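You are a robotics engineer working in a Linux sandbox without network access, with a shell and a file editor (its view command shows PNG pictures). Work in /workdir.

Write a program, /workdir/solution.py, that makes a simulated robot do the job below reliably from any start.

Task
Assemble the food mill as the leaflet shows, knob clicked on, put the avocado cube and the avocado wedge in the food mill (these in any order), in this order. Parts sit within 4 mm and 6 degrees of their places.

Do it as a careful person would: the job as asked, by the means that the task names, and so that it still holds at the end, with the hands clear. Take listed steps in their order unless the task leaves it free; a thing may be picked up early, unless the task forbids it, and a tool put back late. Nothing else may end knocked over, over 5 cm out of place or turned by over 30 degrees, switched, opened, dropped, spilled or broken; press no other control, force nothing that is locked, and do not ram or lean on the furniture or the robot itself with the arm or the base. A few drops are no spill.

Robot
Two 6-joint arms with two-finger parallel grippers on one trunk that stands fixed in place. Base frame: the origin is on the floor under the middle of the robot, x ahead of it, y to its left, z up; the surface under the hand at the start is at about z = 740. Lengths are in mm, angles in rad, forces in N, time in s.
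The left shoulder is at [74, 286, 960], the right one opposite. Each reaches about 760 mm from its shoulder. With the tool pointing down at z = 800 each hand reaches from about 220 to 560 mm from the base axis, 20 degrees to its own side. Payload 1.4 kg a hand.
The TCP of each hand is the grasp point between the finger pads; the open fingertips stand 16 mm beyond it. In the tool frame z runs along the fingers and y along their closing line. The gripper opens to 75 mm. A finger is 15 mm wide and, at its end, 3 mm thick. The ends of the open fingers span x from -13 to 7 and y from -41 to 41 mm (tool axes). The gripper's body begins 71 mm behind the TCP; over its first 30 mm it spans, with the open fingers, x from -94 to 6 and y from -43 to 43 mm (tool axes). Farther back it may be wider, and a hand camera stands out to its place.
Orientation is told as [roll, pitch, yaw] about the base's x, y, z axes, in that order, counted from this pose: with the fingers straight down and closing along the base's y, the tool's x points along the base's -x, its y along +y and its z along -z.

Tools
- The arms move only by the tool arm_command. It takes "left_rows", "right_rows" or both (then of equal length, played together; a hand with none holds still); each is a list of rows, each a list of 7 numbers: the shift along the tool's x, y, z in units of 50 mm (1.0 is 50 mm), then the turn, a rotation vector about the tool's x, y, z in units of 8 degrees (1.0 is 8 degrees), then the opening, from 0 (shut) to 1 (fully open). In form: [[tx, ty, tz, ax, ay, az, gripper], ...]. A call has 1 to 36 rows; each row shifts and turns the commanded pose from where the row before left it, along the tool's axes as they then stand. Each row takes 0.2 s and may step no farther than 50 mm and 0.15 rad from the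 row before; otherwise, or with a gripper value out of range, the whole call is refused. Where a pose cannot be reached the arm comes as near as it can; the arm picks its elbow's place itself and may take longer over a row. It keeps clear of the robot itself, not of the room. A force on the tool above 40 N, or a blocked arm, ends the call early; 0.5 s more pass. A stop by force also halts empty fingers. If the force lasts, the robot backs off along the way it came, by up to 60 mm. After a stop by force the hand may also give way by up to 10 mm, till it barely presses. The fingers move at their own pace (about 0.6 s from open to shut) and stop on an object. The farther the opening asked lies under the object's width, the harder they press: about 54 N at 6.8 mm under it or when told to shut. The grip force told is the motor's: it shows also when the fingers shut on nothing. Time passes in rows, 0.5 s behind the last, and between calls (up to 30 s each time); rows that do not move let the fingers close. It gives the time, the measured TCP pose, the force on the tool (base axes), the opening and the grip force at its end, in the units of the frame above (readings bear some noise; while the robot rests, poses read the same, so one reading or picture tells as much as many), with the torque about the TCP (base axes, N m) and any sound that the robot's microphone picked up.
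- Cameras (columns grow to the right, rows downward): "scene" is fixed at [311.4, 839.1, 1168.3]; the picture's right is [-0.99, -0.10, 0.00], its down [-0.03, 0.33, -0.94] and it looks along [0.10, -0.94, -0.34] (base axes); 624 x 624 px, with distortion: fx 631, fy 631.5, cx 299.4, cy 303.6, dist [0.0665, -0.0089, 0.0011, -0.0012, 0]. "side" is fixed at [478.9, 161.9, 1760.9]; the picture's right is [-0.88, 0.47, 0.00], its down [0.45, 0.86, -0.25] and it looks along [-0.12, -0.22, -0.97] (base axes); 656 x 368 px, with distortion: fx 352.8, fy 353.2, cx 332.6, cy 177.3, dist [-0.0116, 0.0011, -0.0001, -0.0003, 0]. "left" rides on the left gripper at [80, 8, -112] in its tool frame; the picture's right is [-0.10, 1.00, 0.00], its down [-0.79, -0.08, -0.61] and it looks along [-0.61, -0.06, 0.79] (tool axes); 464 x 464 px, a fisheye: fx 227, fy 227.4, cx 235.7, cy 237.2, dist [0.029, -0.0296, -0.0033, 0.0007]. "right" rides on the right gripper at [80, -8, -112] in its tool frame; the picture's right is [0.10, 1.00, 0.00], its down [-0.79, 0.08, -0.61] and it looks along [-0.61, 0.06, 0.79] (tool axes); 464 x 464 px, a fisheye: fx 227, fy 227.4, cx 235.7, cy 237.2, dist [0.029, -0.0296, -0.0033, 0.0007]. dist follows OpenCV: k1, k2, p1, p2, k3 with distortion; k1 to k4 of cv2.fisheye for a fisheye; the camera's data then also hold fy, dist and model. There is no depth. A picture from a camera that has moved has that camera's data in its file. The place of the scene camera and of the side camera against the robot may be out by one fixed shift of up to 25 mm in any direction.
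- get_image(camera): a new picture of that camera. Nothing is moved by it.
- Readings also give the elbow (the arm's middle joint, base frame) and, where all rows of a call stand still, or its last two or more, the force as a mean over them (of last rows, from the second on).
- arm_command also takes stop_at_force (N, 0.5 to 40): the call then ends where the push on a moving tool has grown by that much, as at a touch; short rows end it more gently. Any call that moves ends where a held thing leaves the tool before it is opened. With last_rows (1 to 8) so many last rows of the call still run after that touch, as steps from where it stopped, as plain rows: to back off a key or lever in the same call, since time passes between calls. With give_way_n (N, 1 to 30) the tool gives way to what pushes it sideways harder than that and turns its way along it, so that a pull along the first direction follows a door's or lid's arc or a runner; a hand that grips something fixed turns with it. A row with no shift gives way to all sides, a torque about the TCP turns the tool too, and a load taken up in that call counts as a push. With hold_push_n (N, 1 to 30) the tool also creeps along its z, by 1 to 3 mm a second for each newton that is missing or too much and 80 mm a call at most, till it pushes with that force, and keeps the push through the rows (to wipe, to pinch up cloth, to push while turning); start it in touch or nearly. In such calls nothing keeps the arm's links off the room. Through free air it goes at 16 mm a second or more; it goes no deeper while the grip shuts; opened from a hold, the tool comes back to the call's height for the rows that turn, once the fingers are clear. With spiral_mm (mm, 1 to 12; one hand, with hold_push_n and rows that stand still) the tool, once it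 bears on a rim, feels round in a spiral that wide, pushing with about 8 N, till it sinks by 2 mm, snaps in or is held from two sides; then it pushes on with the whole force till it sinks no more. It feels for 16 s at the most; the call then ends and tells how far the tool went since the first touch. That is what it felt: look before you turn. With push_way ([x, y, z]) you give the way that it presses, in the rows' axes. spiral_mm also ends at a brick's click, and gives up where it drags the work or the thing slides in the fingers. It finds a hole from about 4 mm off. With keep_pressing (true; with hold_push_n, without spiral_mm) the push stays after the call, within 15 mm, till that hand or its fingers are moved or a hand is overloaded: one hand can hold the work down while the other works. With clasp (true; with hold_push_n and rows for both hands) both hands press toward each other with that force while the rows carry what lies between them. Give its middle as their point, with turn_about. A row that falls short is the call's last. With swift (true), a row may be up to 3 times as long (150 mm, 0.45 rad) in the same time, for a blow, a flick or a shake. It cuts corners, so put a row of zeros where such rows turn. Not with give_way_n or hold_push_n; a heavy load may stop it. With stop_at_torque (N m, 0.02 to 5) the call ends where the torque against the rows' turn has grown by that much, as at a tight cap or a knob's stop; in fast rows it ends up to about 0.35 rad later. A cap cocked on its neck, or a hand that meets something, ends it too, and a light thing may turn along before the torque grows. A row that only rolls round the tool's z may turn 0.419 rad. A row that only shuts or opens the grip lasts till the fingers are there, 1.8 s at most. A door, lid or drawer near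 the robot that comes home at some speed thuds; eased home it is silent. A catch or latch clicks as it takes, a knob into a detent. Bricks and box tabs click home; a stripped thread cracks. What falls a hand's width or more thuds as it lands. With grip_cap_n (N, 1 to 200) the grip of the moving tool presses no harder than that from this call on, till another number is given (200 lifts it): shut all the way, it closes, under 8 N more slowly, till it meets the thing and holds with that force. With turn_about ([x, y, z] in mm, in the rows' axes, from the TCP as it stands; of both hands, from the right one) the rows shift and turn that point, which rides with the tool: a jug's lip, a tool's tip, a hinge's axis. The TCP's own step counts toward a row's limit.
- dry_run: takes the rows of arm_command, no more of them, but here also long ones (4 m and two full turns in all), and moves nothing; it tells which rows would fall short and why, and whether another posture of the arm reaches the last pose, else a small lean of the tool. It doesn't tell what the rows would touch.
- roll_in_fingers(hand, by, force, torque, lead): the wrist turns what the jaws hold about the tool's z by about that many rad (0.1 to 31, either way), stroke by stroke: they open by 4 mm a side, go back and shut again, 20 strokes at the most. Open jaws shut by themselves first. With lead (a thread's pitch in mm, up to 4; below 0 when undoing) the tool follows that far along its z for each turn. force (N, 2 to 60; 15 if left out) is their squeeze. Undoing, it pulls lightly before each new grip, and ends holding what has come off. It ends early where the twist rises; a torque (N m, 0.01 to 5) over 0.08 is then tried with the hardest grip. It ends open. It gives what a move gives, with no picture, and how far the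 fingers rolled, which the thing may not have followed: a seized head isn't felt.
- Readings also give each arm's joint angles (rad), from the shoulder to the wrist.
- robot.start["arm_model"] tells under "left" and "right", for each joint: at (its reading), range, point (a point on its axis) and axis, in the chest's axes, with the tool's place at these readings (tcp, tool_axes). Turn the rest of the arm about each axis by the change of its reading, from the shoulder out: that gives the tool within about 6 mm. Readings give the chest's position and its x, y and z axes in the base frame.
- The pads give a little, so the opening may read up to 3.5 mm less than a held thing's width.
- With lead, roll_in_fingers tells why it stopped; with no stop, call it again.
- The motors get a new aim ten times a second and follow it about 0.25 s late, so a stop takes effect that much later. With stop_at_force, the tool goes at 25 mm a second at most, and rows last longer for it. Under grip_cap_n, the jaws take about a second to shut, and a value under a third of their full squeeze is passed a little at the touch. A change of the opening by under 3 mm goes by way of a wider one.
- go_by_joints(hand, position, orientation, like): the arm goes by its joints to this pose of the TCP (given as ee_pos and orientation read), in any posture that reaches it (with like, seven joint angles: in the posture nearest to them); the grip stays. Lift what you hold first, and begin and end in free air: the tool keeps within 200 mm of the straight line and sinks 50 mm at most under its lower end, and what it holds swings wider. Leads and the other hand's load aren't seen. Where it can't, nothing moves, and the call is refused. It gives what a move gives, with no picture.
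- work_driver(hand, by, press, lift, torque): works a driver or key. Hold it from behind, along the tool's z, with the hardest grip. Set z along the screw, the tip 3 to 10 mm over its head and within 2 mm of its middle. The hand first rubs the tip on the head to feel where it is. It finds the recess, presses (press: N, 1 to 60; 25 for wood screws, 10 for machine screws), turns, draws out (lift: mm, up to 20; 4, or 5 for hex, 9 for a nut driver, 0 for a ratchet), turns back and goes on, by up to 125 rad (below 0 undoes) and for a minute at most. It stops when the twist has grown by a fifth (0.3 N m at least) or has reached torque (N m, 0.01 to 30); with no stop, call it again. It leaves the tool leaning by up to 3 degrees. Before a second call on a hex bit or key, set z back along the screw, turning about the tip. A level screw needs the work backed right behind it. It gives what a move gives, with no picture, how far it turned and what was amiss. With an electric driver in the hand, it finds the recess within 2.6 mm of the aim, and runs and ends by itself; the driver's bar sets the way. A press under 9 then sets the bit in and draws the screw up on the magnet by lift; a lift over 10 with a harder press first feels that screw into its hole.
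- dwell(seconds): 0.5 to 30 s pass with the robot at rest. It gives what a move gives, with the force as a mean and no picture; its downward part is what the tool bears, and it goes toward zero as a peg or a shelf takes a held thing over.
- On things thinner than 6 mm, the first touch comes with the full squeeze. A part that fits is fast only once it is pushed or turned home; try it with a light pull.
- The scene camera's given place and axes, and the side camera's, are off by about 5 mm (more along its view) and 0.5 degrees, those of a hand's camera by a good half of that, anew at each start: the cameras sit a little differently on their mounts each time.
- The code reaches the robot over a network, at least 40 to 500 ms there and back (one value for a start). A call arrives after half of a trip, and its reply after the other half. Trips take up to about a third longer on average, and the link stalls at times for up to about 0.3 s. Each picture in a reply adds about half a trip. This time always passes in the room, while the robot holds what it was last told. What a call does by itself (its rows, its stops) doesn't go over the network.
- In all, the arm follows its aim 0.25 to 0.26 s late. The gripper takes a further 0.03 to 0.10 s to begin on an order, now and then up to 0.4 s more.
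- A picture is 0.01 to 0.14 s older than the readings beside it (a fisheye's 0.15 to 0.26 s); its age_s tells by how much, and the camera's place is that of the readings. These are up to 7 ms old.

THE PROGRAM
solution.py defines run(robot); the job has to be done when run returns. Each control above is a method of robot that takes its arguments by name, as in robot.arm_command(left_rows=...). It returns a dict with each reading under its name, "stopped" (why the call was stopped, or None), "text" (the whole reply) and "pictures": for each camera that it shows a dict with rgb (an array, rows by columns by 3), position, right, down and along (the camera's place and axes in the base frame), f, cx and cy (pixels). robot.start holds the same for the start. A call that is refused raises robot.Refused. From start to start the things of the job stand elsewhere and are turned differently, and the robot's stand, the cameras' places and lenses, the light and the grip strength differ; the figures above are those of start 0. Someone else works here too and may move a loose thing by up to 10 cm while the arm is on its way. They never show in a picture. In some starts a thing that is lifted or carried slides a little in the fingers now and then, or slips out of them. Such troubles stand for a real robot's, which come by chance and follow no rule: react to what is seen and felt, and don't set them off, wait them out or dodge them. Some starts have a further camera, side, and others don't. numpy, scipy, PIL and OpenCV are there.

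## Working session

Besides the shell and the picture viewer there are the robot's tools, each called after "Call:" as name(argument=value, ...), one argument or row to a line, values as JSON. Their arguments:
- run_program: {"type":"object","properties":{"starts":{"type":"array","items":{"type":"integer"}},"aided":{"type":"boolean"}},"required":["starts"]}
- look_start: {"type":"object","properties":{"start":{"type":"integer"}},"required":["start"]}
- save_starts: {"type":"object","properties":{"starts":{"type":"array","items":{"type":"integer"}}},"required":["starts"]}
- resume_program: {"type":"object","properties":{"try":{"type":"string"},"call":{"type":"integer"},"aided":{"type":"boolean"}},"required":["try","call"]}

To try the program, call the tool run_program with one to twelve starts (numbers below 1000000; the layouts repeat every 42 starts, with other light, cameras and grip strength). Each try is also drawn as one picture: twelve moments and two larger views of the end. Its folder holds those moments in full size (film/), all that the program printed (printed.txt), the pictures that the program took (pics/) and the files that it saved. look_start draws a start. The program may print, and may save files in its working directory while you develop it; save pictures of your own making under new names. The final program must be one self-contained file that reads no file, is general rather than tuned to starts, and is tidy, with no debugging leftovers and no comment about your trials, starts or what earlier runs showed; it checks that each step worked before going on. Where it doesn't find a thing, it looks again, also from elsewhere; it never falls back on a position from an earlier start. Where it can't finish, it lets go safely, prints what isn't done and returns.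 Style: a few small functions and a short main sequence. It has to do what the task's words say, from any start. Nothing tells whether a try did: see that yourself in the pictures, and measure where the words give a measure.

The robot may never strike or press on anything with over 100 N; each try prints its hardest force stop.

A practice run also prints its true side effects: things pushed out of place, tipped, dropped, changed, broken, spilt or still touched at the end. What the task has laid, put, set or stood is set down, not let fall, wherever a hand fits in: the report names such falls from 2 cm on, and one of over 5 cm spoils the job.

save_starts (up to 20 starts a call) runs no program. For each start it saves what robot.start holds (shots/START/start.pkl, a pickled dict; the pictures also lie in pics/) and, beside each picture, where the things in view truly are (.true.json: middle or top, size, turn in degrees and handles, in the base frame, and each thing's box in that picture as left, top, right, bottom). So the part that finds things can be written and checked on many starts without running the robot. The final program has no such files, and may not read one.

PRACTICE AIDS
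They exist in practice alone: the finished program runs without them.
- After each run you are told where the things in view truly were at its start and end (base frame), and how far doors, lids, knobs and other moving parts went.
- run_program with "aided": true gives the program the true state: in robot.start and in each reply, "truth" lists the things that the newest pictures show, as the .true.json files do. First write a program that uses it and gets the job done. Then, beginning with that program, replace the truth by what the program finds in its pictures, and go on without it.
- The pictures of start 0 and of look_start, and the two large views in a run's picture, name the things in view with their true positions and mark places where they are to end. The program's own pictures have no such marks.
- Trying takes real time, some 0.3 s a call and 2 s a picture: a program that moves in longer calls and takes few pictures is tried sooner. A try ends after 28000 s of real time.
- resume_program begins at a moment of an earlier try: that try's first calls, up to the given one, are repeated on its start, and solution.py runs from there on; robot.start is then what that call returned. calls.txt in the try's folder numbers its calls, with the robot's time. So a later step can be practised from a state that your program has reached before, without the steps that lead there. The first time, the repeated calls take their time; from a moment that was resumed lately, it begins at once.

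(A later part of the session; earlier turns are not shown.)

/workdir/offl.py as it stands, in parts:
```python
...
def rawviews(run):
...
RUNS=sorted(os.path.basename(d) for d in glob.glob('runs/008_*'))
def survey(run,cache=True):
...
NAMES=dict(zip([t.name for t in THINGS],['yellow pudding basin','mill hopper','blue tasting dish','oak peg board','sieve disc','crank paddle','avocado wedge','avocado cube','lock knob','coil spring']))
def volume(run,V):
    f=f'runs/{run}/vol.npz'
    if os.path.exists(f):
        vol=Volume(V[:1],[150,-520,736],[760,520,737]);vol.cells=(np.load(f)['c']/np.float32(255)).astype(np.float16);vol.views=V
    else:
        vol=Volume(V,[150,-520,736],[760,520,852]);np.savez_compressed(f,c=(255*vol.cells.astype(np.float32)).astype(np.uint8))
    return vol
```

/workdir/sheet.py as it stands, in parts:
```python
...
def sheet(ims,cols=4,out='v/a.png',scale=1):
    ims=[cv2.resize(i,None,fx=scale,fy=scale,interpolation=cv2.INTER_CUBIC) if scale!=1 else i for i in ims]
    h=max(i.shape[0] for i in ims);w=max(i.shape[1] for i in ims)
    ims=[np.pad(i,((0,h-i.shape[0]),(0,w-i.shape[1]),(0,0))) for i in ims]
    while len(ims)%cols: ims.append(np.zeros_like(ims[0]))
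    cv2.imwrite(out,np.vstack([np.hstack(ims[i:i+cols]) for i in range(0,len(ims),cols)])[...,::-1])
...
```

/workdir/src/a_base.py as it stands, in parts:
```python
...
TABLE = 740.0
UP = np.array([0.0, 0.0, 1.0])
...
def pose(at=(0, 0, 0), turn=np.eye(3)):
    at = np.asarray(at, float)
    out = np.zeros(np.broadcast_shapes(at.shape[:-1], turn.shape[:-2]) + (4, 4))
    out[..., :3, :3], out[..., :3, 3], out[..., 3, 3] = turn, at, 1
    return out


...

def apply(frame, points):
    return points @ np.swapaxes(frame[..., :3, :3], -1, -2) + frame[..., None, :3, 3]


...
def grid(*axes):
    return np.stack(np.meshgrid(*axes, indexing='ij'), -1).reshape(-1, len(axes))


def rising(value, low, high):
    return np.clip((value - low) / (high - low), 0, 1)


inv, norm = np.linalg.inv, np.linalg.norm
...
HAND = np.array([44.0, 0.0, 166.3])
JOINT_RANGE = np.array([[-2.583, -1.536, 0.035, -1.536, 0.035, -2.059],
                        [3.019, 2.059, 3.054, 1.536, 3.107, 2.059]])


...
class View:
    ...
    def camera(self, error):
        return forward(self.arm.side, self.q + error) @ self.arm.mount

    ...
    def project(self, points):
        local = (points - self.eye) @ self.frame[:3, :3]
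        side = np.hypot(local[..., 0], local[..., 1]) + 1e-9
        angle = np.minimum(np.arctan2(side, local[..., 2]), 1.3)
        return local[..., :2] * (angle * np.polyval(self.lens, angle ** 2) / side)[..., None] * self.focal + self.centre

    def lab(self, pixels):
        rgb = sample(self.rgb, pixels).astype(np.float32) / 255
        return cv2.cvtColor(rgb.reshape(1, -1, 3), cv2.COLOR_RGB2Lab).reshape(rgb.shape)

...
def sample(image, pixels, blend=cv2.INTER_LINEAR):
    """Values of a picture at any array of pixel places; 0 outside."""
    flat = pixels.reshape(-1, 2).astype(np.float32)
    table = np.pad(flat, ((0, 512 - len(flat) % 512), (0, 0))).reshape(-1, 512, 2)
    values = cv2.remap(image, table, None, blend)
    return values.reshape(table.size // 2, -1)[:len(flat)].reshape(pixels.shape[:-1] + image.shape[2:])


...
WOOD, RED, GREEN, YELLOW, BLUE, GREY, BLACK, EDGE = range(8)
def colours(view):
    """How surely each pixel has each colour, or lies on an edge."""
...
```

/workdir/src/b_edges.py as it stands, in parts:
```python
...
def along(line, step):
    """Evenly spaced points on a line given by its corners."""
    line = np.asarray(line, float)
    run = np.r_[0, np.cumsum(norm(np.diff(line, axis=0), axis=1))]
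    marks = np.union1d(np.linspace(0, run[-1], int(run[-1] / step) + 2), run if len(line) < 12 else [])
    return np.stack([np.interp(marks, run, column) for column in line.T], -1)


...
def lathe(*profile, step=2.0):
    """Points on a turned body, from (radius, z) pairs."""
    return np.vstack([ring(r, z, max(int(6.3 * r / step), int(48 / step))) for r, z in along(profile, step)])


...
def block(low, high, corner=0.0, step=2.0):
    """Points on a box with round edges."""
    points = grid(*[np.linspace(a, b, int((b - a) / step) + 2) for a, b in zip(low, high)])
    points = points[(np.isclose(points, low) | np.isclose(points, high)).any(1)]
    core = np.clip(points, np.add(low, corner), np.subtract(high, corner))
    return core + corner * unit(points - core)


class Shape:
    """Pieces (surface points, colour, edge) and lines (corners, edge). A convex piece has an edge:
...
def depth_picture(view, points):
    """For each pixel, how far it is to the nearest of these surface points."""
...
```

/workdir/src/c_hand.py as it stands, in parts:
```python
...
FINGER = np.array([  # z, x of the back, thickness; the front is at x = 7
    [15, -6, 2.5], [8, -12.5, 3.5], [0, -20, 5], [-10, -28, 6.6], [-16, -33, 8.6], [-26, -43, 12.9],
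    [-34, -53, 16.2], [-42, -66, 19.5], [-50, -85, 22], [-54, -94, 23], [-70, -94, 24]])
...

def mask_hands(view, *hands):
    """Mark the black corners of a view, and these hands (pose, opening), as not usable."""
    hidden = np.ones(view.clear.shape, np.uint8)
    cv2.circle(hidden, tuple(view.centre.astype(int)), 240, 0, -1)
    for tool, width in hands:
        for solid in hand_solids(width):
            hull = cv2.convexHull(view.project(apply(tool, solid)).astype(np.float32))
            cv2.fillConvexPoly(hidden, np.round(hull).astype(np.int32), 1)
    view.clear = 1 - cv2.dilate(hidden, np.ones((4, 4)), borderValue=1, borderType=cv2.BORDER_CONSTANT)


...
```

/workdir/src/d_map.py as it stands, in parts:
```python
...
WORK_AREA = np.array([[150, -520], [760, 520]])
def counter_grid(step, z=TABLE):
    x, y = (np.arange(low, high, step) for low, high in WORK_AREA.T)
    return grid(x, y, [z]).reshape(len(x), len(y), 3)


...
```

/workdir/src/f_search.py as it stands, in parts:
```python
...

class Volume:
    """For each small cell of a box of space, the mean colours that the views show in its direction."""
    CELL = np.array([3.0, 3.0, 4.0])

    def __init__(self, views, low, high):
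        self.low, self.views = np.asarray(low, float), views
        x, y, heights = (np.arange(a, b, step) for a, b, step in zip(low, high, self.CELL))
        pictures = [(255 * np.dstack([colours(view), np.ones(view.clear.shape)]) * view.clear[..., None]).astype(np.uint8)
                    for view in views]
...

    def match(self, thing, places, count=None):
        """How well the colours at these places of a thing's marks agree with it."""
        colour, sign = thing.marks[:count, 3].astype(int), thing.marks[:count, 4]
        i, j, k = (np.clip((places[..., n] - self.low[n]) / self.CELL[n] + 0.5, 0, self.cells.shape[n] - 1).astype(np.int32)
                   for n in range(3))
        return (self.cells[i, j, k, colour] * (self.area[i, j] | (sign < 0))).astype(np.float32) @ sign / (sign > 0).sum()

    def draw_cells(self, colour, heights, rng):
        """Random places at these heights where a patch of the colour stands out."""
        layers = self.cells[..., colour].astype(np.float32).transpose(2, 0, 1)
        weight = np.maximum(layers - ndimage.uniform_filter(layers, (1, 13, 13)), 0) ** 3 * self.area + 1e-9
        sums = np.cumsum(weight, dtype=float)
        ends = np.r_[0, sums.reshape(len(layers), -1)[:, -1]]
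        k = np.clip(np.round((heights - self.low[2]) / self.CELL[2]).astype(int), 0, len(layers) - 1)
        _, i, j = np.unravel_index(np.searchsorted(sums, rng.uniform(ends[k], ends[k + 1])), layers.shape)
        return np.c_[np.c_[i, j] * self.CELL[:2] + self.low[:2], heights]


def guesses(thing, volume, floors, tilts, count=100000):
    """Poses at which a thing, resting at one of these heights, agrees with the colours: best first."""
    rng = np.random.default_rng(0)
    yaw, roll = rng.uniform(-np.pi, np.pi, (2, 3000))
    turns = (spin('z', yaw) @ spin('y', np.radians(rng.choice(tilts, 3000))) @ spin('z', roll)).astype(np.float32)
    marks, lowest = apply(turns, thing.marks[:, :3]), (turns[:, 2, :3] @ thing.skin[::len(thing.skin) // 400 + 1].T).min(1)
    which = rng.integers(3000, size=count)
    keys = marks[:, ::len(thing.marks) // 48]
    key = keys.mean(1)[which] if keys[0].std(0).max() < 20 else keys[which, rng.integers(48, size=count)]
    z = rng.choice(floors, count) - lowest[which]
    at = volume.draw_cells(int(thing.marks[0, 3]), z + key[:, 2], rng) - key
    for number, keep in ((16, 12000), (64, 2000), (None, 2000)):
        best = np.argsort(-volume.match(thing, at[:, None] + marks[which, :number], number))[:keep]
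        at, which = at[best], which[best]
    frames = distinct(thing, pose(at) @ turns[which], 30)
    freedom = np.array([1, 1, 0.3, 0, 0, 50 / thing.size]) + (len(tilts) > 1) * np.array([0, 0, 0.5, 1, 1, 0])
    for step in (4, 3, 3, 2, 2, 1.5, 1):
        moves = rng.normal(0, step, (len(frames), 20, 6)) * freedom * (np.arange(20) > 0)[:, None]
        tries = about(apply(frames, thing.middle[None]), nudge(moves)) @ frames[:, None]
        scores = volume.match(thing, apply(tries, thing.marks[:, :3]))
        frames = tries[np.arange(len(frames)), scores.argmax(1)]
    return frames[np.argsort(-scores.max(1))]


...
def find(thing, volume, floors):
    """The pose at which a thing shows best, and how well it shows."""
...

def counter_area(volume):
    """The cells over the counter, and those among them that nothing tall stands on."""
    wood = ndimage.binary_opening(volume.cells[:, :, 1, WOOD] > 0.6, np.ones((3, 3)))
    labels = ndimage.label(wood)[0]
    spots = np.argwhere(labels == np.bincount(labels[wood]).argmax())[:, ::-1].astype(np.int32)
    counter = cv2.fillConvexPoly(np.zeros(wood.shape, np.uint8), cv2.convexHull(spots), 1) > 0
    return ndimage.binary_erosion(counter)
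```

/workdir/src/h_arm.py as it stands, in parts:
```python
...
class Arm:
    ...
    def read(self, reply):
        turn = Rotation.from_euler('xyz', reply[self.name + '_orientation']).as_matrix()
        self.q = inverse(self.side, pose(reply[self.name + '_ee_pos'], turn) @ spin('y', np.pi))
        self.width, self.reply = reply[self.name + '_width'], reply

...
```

View /workdir/v/a.png

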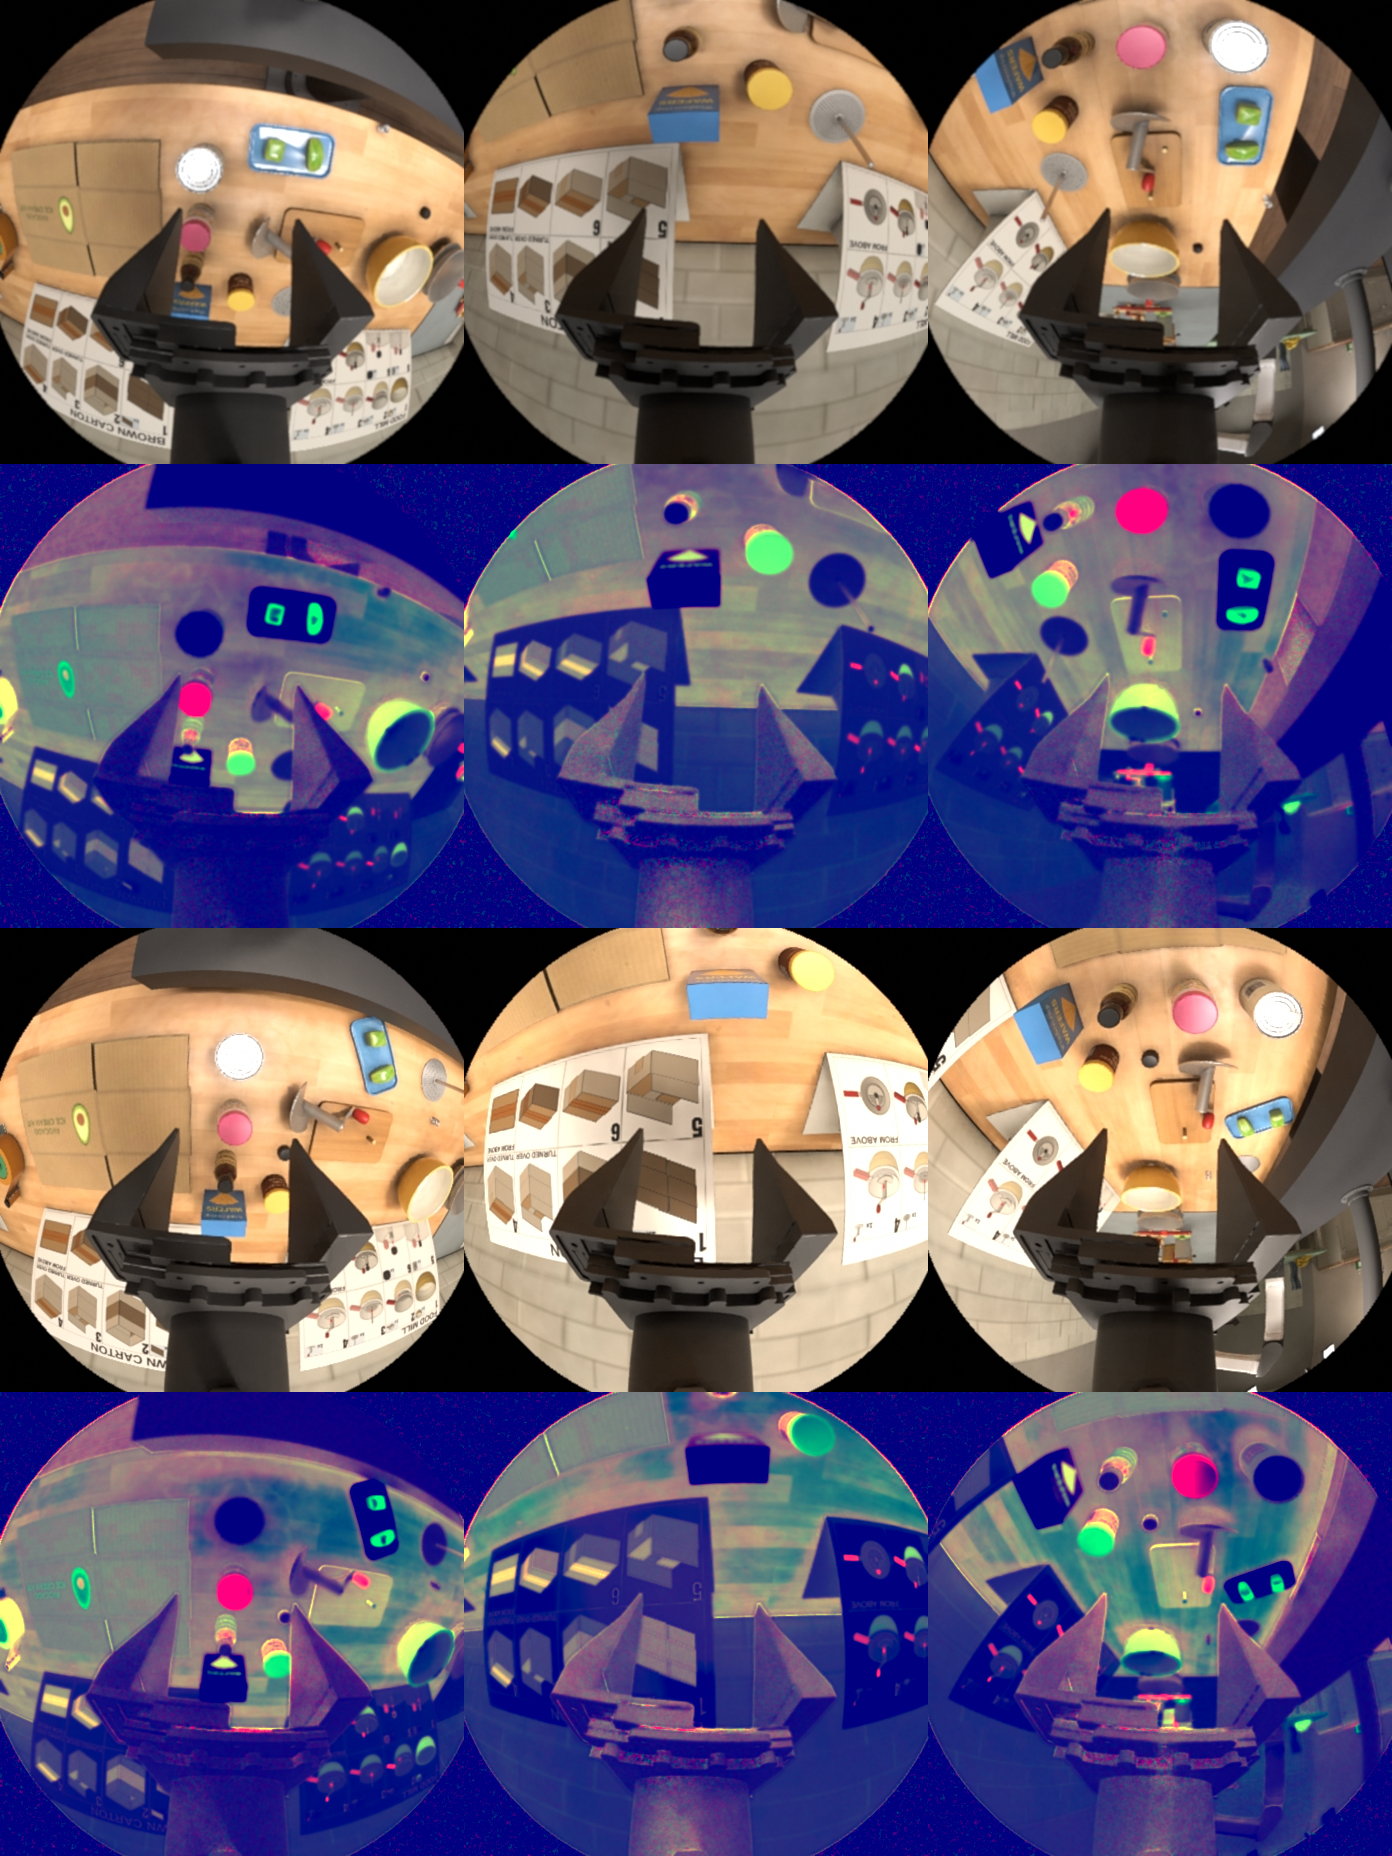

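```bash
cd /workdir; cat > t1.py <<'E'
from offl import *
ims=[]
for run in RUNS[:12]:
  at,V,arms,T=survey(run);vol=volume(run,V)
  c=vol.cells.astype(np.float32)
  occ=(c[...,WOOD]<0.12)&(c[...,:7].sum(3)>0.0)
  occ=occ[:,:,:23]
  h=(occ*np.arange(23)).max(2)
  im=cv2.applyColorMap((h*11).astype(np.uint8),cv2.COLORMAP_JET)[...,::-1].copy()
  im[~counter_area(vol)]//=2
  for n,t in T.items():
    if 'centre' in t and n not in NAMES.values():
      cv2.circle(im,(int((t['centre'][1]+520)/3),int((t['centre'][0]-150)/3)),int(t['size'][0]/6),(255,255,255),1)
  im=im[::-1,::-1]
  ims.append(lab(cv2.resize(im,None,fx=1.5,fy=1.5,interpolation=cv2.INTER_NEAREST),run))
sheet(ims,3)
E
python3 t1.py
```

```text
Traceback (most recent call last):
  File "/workdir/t1.py", line 13, in <module>
    cv2.circle(im,(int((t['centre'][1]+520)/3),int((t['centre'][0]-150)/3)),int(t['size'][0]/6),(255,255,255),1)
                                                                                ~^^^^^^^^
KeyError: 'size'
```

View /workdir/v/a.png

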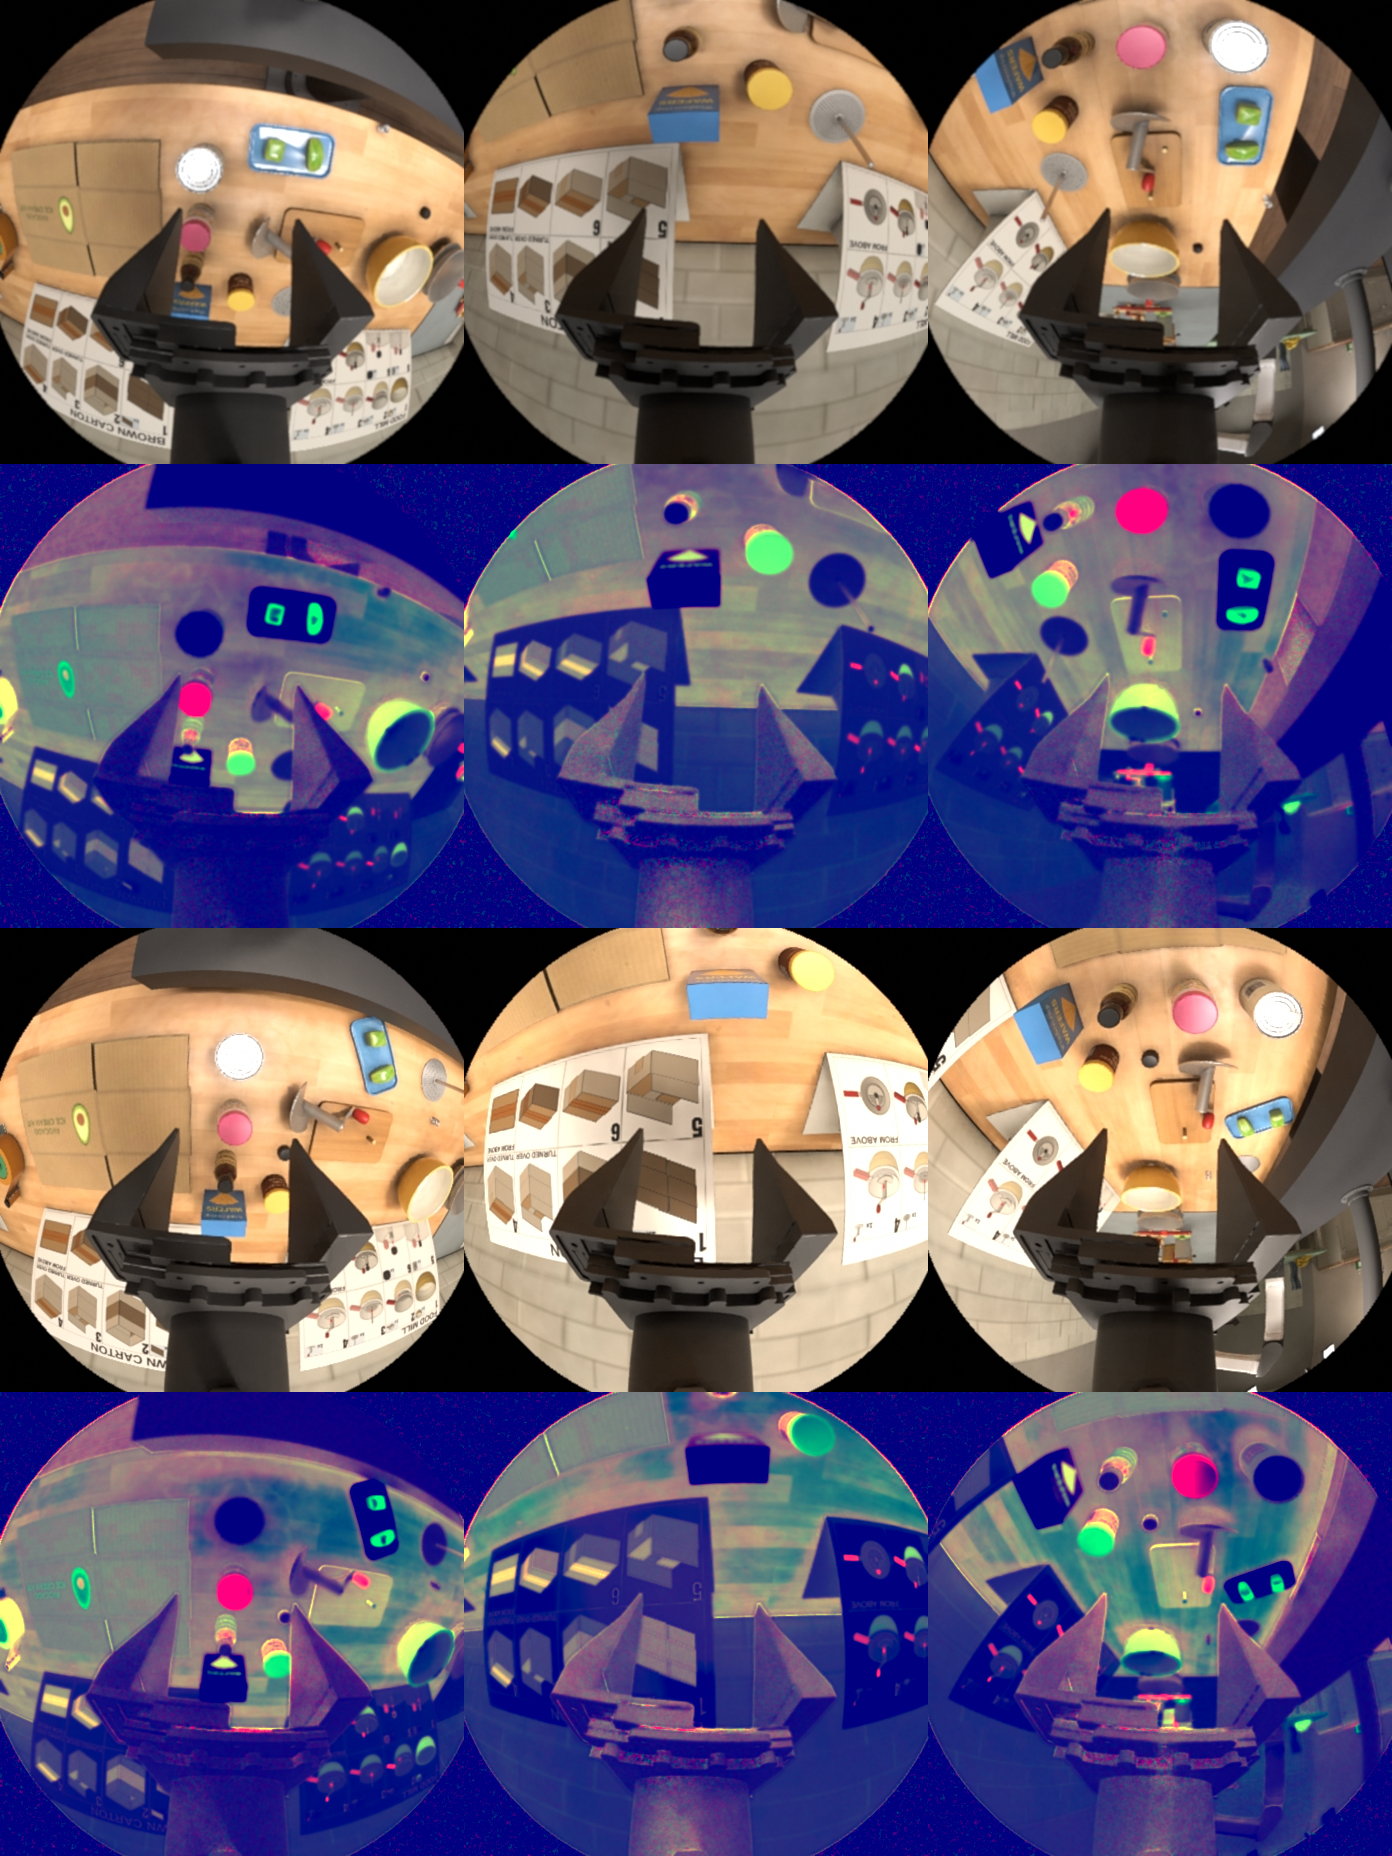

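```bash
cd /workdir; sed -i "s/if 'centre' in t and/if 'centre' in t and 'size' in t and/" t1.py; python3 t1.py
```

```text
(no output)
```

View /workdir/v/a.png

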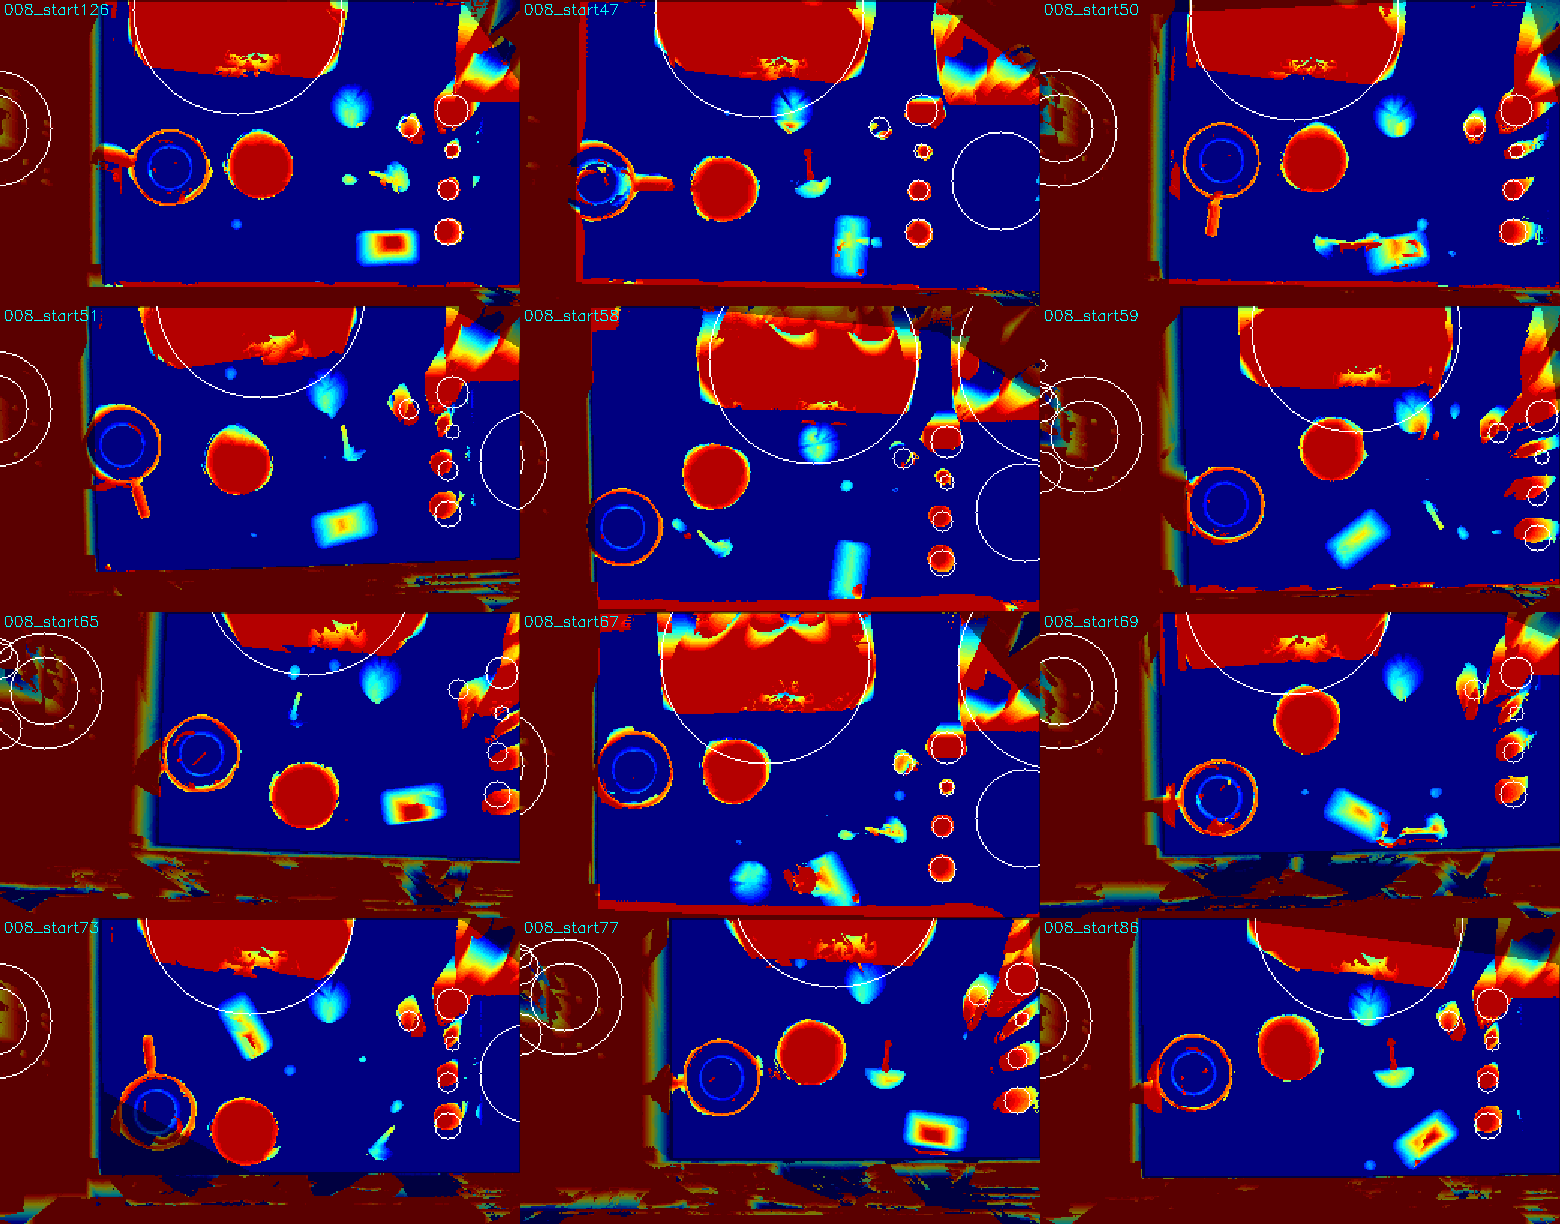

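```bash
cd /workdir; cat > t1.py <<'E'
from offl import *
for run in [RUNS[0],RUNS[4],RUNS[6]]:
  V,arms,T=rawviews(run);print(run,T['mill hopper']['centre'],T['mill hopper']['yaw'])
  for n,t in T.items():
    if 'centre' in t and n not in NAMES.values() and (t['centre'][1]>0 or t['centre'][1]<-450 or 'leaf' in n) and abs(t['centre'][1])<800: print('  ',n,t['centre'],t.get('size'),t.get('yaw'),t.get('foot_top_z'))
E
python3 t1.py
```

```text
008_start126 [434.0, 218.0, 774.0] 78.0
   brown carton left bottom flap [310.0, -515.0, 748.0] None None None
   brown carton front bottom flap [306.0, -540.0, 742.0] None None None
   brown carton left wall [400.0, -515.0, 748.0] None None None
   food mill leaflet [743.0, 45.0, 873.0] [420.0, 193.0, 265.0] -97.0 [740.0, 1005.0]
   churn bridge [505.0, 533.0, 759.0] [236.0, 32.0, 10.0] 0.0 [754.0, 764.0]
   bridge rest [505.0, 533.0, 747.0] [138.0, 56.0, 14.0] 0.0 [740.0, 754.0]
   can lid [430.0, 620.0, 752.0] [84.0, 84.0, 25.0] -90.0 [740.0, 765.0]
   brown carton left top flap [490.0, -515.0, 748.0] None None None
   brown carton front top flap [494.0, -540.0, 742.0] None None None
008_start58 [331.0, 345.0, 774.0] 77.0
   brown carton left bottom flap [260.0, -465.0, 748.0] None None None
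   brown carton left wall [350.0, -465.0, 748.0] None None None
   brown carton front bottom flap [256.0, -490.0, 742.0] None None None
   brown carton [350.0, -490.0, 742.0] [200.0, 111.0, 4.0] -90.0 [740.0, 743.0]
   food mill leaflet [655.0, -67.0, 873.0] [420.0, 193.0, 265.0] -94.0 [740.0, 1005.0]
   churn bridge [455.0, 583.0, 759.0] [236.0, 32.0, 10.0] 0.0 [754.0, 764.0]
   bridge rest [455.0, 583.0, 747.0] [138.0, 56.0, 14.0] 0.0 [740.0, 754.0]
   brown carton left top flap [440.0, -465.0, 748.0] None None None
   brown carton front top flap [444.0, -490.0, 742.0] None None None
   carton leaflet [654.0, -565.0, 873.0] [420.0, 193.0, 265.0] -90.0 [740.0, 1005.0]
008_start65 [454.0, 169.0, 774.0] 112.0
   condensed milk tin [397.0, -475.0, 773.0] [54.0, 54.0, 66.0] -90.0 [740.0, 806.0]
   sprinkles jar [482.0, -475.0, 777.0] [44.0, 44.0, 75.0] -90.0 [740.0, 815.0]
   can lid [530.0, 520.0, 752.0] [84.0, 84.0, 25.0] -90.0 [740.0, 765.0]
   vanilla bottle [560.0, -483.0, 781.0] [34.0, 34.0, 82.0] -90.0 [740.0, 822.0]
   brown carton left bottom flap [410.0, -615.0, 748.0] None None None
   churn bridge [605.0, 433.0, 759.0] [236.0, 32.0, 10.0] 0.0 [754.0, 764.0]
   brown carton front bottom flap [406.0, -640.0, 742.0] None None None
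   food mill leaflet [843.0, -97.0, 873.0] [420.0, 193.0, 265.0] -94.0 [740.0, 1005.0]
   bridge rest [605.0, 433.0, 747.0] [138.0, 56.0, 14.0] 0.0 [740.0, 754.0]
   churn crank [665.0, 520.0, 777.0] [77.0, 22.0, 55.0] -180.0 [750.0, 805.0]
   peg board [685.0, 520.0, 751.0] [48.0, 160.0, 23.0] -90.0 [740.0, 763.0]
   wafer box [640.0, -483.0, 780.0] [70.0, 36.0, 80.0] -90.0 [740.0, 820.0]
```

```bash
cd /workdir; python3 - <<'E'
import re
p='src/a_base.py';s=open(p).read()
s=s.replace('''def apply(frame, points):''','''def lifted(frame, height):
    return pose(np.multiply.outer(height, UP)) @ frame


def apply(frame, points):''')
s=s.replace('''JOINT_RANGE = np.array([[-2.583, -1.536, 0.035, -1.536, 0.035, -2.059],
                        [3.019, 2.059, 3.054, 1.536, 3.107, 2.059]])
''','')
open(p,'w').write(s)

p='src/c_hand.py';s=open(p).read()
s=s.replace('''def mask_hands(''','''def hand_skin(width):
    """Points on the fingers, and with some room to spare on the body, the wrist and the camera."""
    z = np.r_[15:-9:-3, -9:-66:-6]
    back, thick = (np.interp(-z, -FINGER[:, 0], FINGER[:, k]) for k in (1, 2))
    finger = np.vstack([grid(np.linspace(b, 7, int(3 - b / 8)), [width / 2, width / 2 + t], [h]) for h, b, t in zip(z, back, thick)])
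    side = max(47, width / 2 + 26)
    return np.vstack([finger, finger * [1, -1, 1], block([-96, -side, -100], [9, side, -62], 4, 11),
                      lathe((36, -112), (36, -200), step=15) - [HAND[0], 0, 0], along([[0, 0, -112], [60, 0, -112]], 8),
                      block([60, -27, -132], [100, 27, -92], 20, 9)])


def mask_hands(''')
open(p,'w').write(s)

p='src/f_search.py';s=open(p).read()
a=s.index('class Volume');b=s.index('    def match')
s=s[:a]+'''def blend(views, pictures, places):
    """Mean of what the views show at these places; a picture's last channel is its weight."""
    total = np.float32(0)
    for view, picture in zip(views, pictures):
        nearness = np.minimum(1, (250 / norm(places - view.eye, axis=-1, keepdims=True)) ** 3).astype(np.float32)
        total = total + nearness * sample(picture, view.project(places))
    return total[..., :-1] / (total[..., -1:] + 10)


def weighted(picture, weight):
    return (255 * np.dstack([picture, np.ones(weight.shape)]) * weight[..., None]).astype(np.uint8)


class Volume:
    """For each small cell of the space over the counter, the mean colours that the views show in its direction."""
    CELL = np.array([3.0, 3.0, 4.0])

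    def __init__(self, views):
        self.low, self.views = np.r_[WORK_AREA[0], TABLE - 4], views
        pictures = [weighted(colours(view), view.clear) for view in views]
        self.cells = np.stack([blend(views, pictures, counter_grid(3, z)).astype(np.float16) for z in TABLE + np.arange(-4, 112, 4)], 2)
        self.find_counter()

    def find_counter(self):
        """The cells over the counter, and how far each lies behind the foot of the leaflets that lean at its back."""
        wood = ndimage.binary_opening(self.cells[:, :, 1, WOOD] > 0.6, np.ones((3, 3)))
        labels = ndimage.label(wood)[0]
        wood, rows = labels == np.bincount(labels[wood]).argmax(), np.arange(len(wood))[:, None]
        hull = cv2.convexHull(np.argwhere(wood)[:, ::-1].astype(np.int32))
        self.counter = cv2.fillConvexPoly(np.zeros(wood.shape, np.uint8), hull, 1) > 0
        foot = ndimage.grey_closing((wood * rows).max(0), 45)
        self.behind = 3 * np.maximum(rows - np.where(self.counter.any(0) & (foot > 110), foot, len(rows)), 0)
        self.counter &= self.behind == 0

'''+s[b:]
s=s[:s.index('def counter_area')].rstrip()+'\n'
s=s.replace("(self.area[i, j] | (sign < 0))","(self.counter[i, j] | (sign < 0) | (thing is HOPPER))")
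s=s.replace("def draw_cells(self, colour, heights, rng):","def draw_cells(self, thing, heights, rng):")
s=s.replace('where a patch of the colour stands out','where a patch of the thing\'s main colour stands out')
s=s.replace("layers = self.cells[..., colour]","layers = self.cells[..., int(thing.marks[0, 3])]")
s=s.replace("** 3 * self.area + 1e-9","** 3 * (self.counter | (thing is HOPPER)) + 1e-9")
s=s.replace("volume.draw_cells(int(thing.marks[0, 3]), z","volume.draw_cells(thing, z")
open(p,'w').write(s)
E
cat > src/g_room.py <<'E'
# ---------------------------------------------------------------- what stands in the way

def clutter(volume, known):
    """Points on top of whatever else hides the counter, on the leaflets, and over the neighbours' low things."""
    places, pictures = counter_grid(3), []
    for view in volume.views:
        colour, free = colours(view), depth_picture(view, places[volume.counter]) < 1e4
        free &= cv2.erode(depth_picture(view, known), np.ones((11, 11))) == 1e4
        pictures.append(weighted(1 - colour[..., WOOD] * (1 - colour[..., YELLOW]), view.clear * free))
    for z in TABLE + np.arange(20, 86, 5):
        solid = blend(volume.views, pictures, counter_grid(3, z))[..., 0] > 0.75
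        places[ndimage.binary_dilation(ndimage.binary_opening(solid & volume.counter, np.ones((3, 3)))), 2] = z + 5
    places[volume.behind > 0, 2] = TABLE + 1.4 * volume.behind[volume.behind > 0]
    places[:, ~ndimage.binary_dilation(volume.counter.any(0), iterations=12), 2] = TABLE + 25
    return places[places[..., 2] > TABLE]


class Relief:
    """The height of a cloud of points seen from above, widened by each of some margins."""
    CELL = 1.5

    def __init__(self, points, margins=(2, 4.5, 7.5, 12)):
        self.low = points[:, :2].min(0) - 30
        cells = ((points[:, :2] - self.low) / self.CELL).astype(int)
        top = np.full(cells.max(0) + 20, TABLE, np.float32)
        np.maximum.at(top, tuple(cells.T), points[:, 2].astype(np.float32))
        discs = [cv2.getStructuringElement(cv2.MORPH_ELLIPSE, (2 * round(margin / self.CELL) + 1,) * 2) for margin in margins]
        self.layers = np.dstack([cv2.dilate(top, disc) for disc in discs])

    def headroom(self, frames, body):
        """How far a body stays above the relief at each of these poses, for each margin."""
        flat, out = frames.reshape(-1, 4, 4).astype(np.float32), [np.zeros((0, self.layers.shape[2]))]
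        for first in range(0, len(flat), 200):
            points = apply(flat[first:first + 200], body.astype(np.float32))
            i, j = (np.clip((points[..., n] - self.low[n]) / self.CELL, 0, self.layers.shape[n] - 1).astype(np.int32) for n in (0, 1))
            out.append((points[..., 2:] - self.layers[i, j]).min(1))
        return np.vstack(out).reshape(frames.shape[:-2] + self.layers.shape[2:])

    def crowding(self, frames, body):
        """A cost that grows as the body comes near the relief; inf where it touches."""
        room = self.headroom(frames, body)
        return np.where(room[..., 0] > 0.8, rising(room, 2.5, 0) @ [3, 3, 1, 0.4], np.inf)


def skins(things):
    return np.vstack([apply(thing.frame, thing.skin) for thing in things if thing.frame is not None])


def obstacles(*but):
    return skins(thing for thing in THINGS + [CLUTTER] if thing not in but)


CLUTTER = Shape([(np.zeros((1, 3)), None, None)])
CLUTTER.frame = np.eye(4)
E
python3 - <<'E'
p='/workdir/offl.py';s=open(p).read()
s=s[:s.index('def volume(')]+'''def volume(run,V):
    f=f'runs/{run}/vol.npz'
    if os.path.exists(f):
        vol=Volume.__new__(Volume);vol.low=np.r_[WORK_AREA[0],TABLE-4];vol.cells=(np.load(f)['c']/np.float32(255)).astype(np.float16);vol.views=V;vol.find_counter()
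    else:
        vol=Volume(V);np.savez_compressed(f,c=(255*vol.cells.astype(np.float32)).astype(np.uint8))
    return vol
def located(run,V,vol):
    f=f'runs/{run}/things.pkl'
    for th in THINGS: th.frame=None
    if not os.path.exists(f):
        for th in THINGS: th.frame=find(th,vol,[740,744,752] if th.size<70 else [740])[0][2]
        pickle.dump([th.frame for th in THINGS],open(f,'wb'))
    for th,F in zip(THINGS,pickle.load(open(f,'rb'))): th.frame=F
def showrelief(R,T={}):
    h=R.layers[...,0];im=cv2.applyColorMap(np.clip((h-740)*2.2,0,255).astype(np.uint8),cv2.COLORMAP_JET)[...,::-1].copy()
    for n,t in T.items():
        if 'size' in t and 'centre' in t and n not in NAMES.values() and t['size'][0]<100:
            cv2.circle(im,(int((t['centre'][1]-R.low[1])/1.5),int((t['centre'][0]-R.low[0])/1.5)),int(t['size'][0]/3),(255,255,255),1)
    return im[::-1,::-1]
'''
open(p,'w').write(s)
E
cat > t1.py <<'E'
from offl import *
ims=[]
for run in RUNS[:12]:
  at,V,arms,T=survey(run);vol=volume(run,V);located(run,V,vol)
  t0=time.time();CLUTTER.skin=clutter(vol,skins(THINGS));t1=time.time();R=Relief(obstacles());print(run,t1-t0,time.time()-t1,len(obstacles()),len(hand_skin(30)))
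  ims.append(lab(cv2.resize(showrelief(R,T),None,fx=.7,fy=.7,interpolation=cv2.INTER_AREA),run))
sheet(ims,3)
E
time python3 t1.py
```

```text
008_start126 2.387063503265381 0.20805144309997559 73002 1191
008_start47 2.339773416519165 0.0167539119720459 67508 1191
008_start50 2.2411818504333496 0.016638994216918945 75437 1191
008_start51 2.1087355613708496 0.014516592025756836 67582 1191
008_start58 2.1749050617218018 0.016107559204101562 74324 1191
008_start59 2.151106357574463 0.015521526336669922 77267 1191
008_start65 2.2422404289245605 0.01478123664855957 72439 1191
008_start67 2.721464157104492 0.018507957458496094 75024 1191
008_start69 2.5742857456207275 0.020679235458374023 70662 1191
008_start73 3.0547356605529785 0.023151397705078125 68537 1191
008_start77 2.8538331985473633 0.023247718811035156 72854 1191
008_start86 3.1075141429901123 0.027115583419799805 70362 1191
real	2m51.310s
user	3m23.938s
sys	0m22.641s
```

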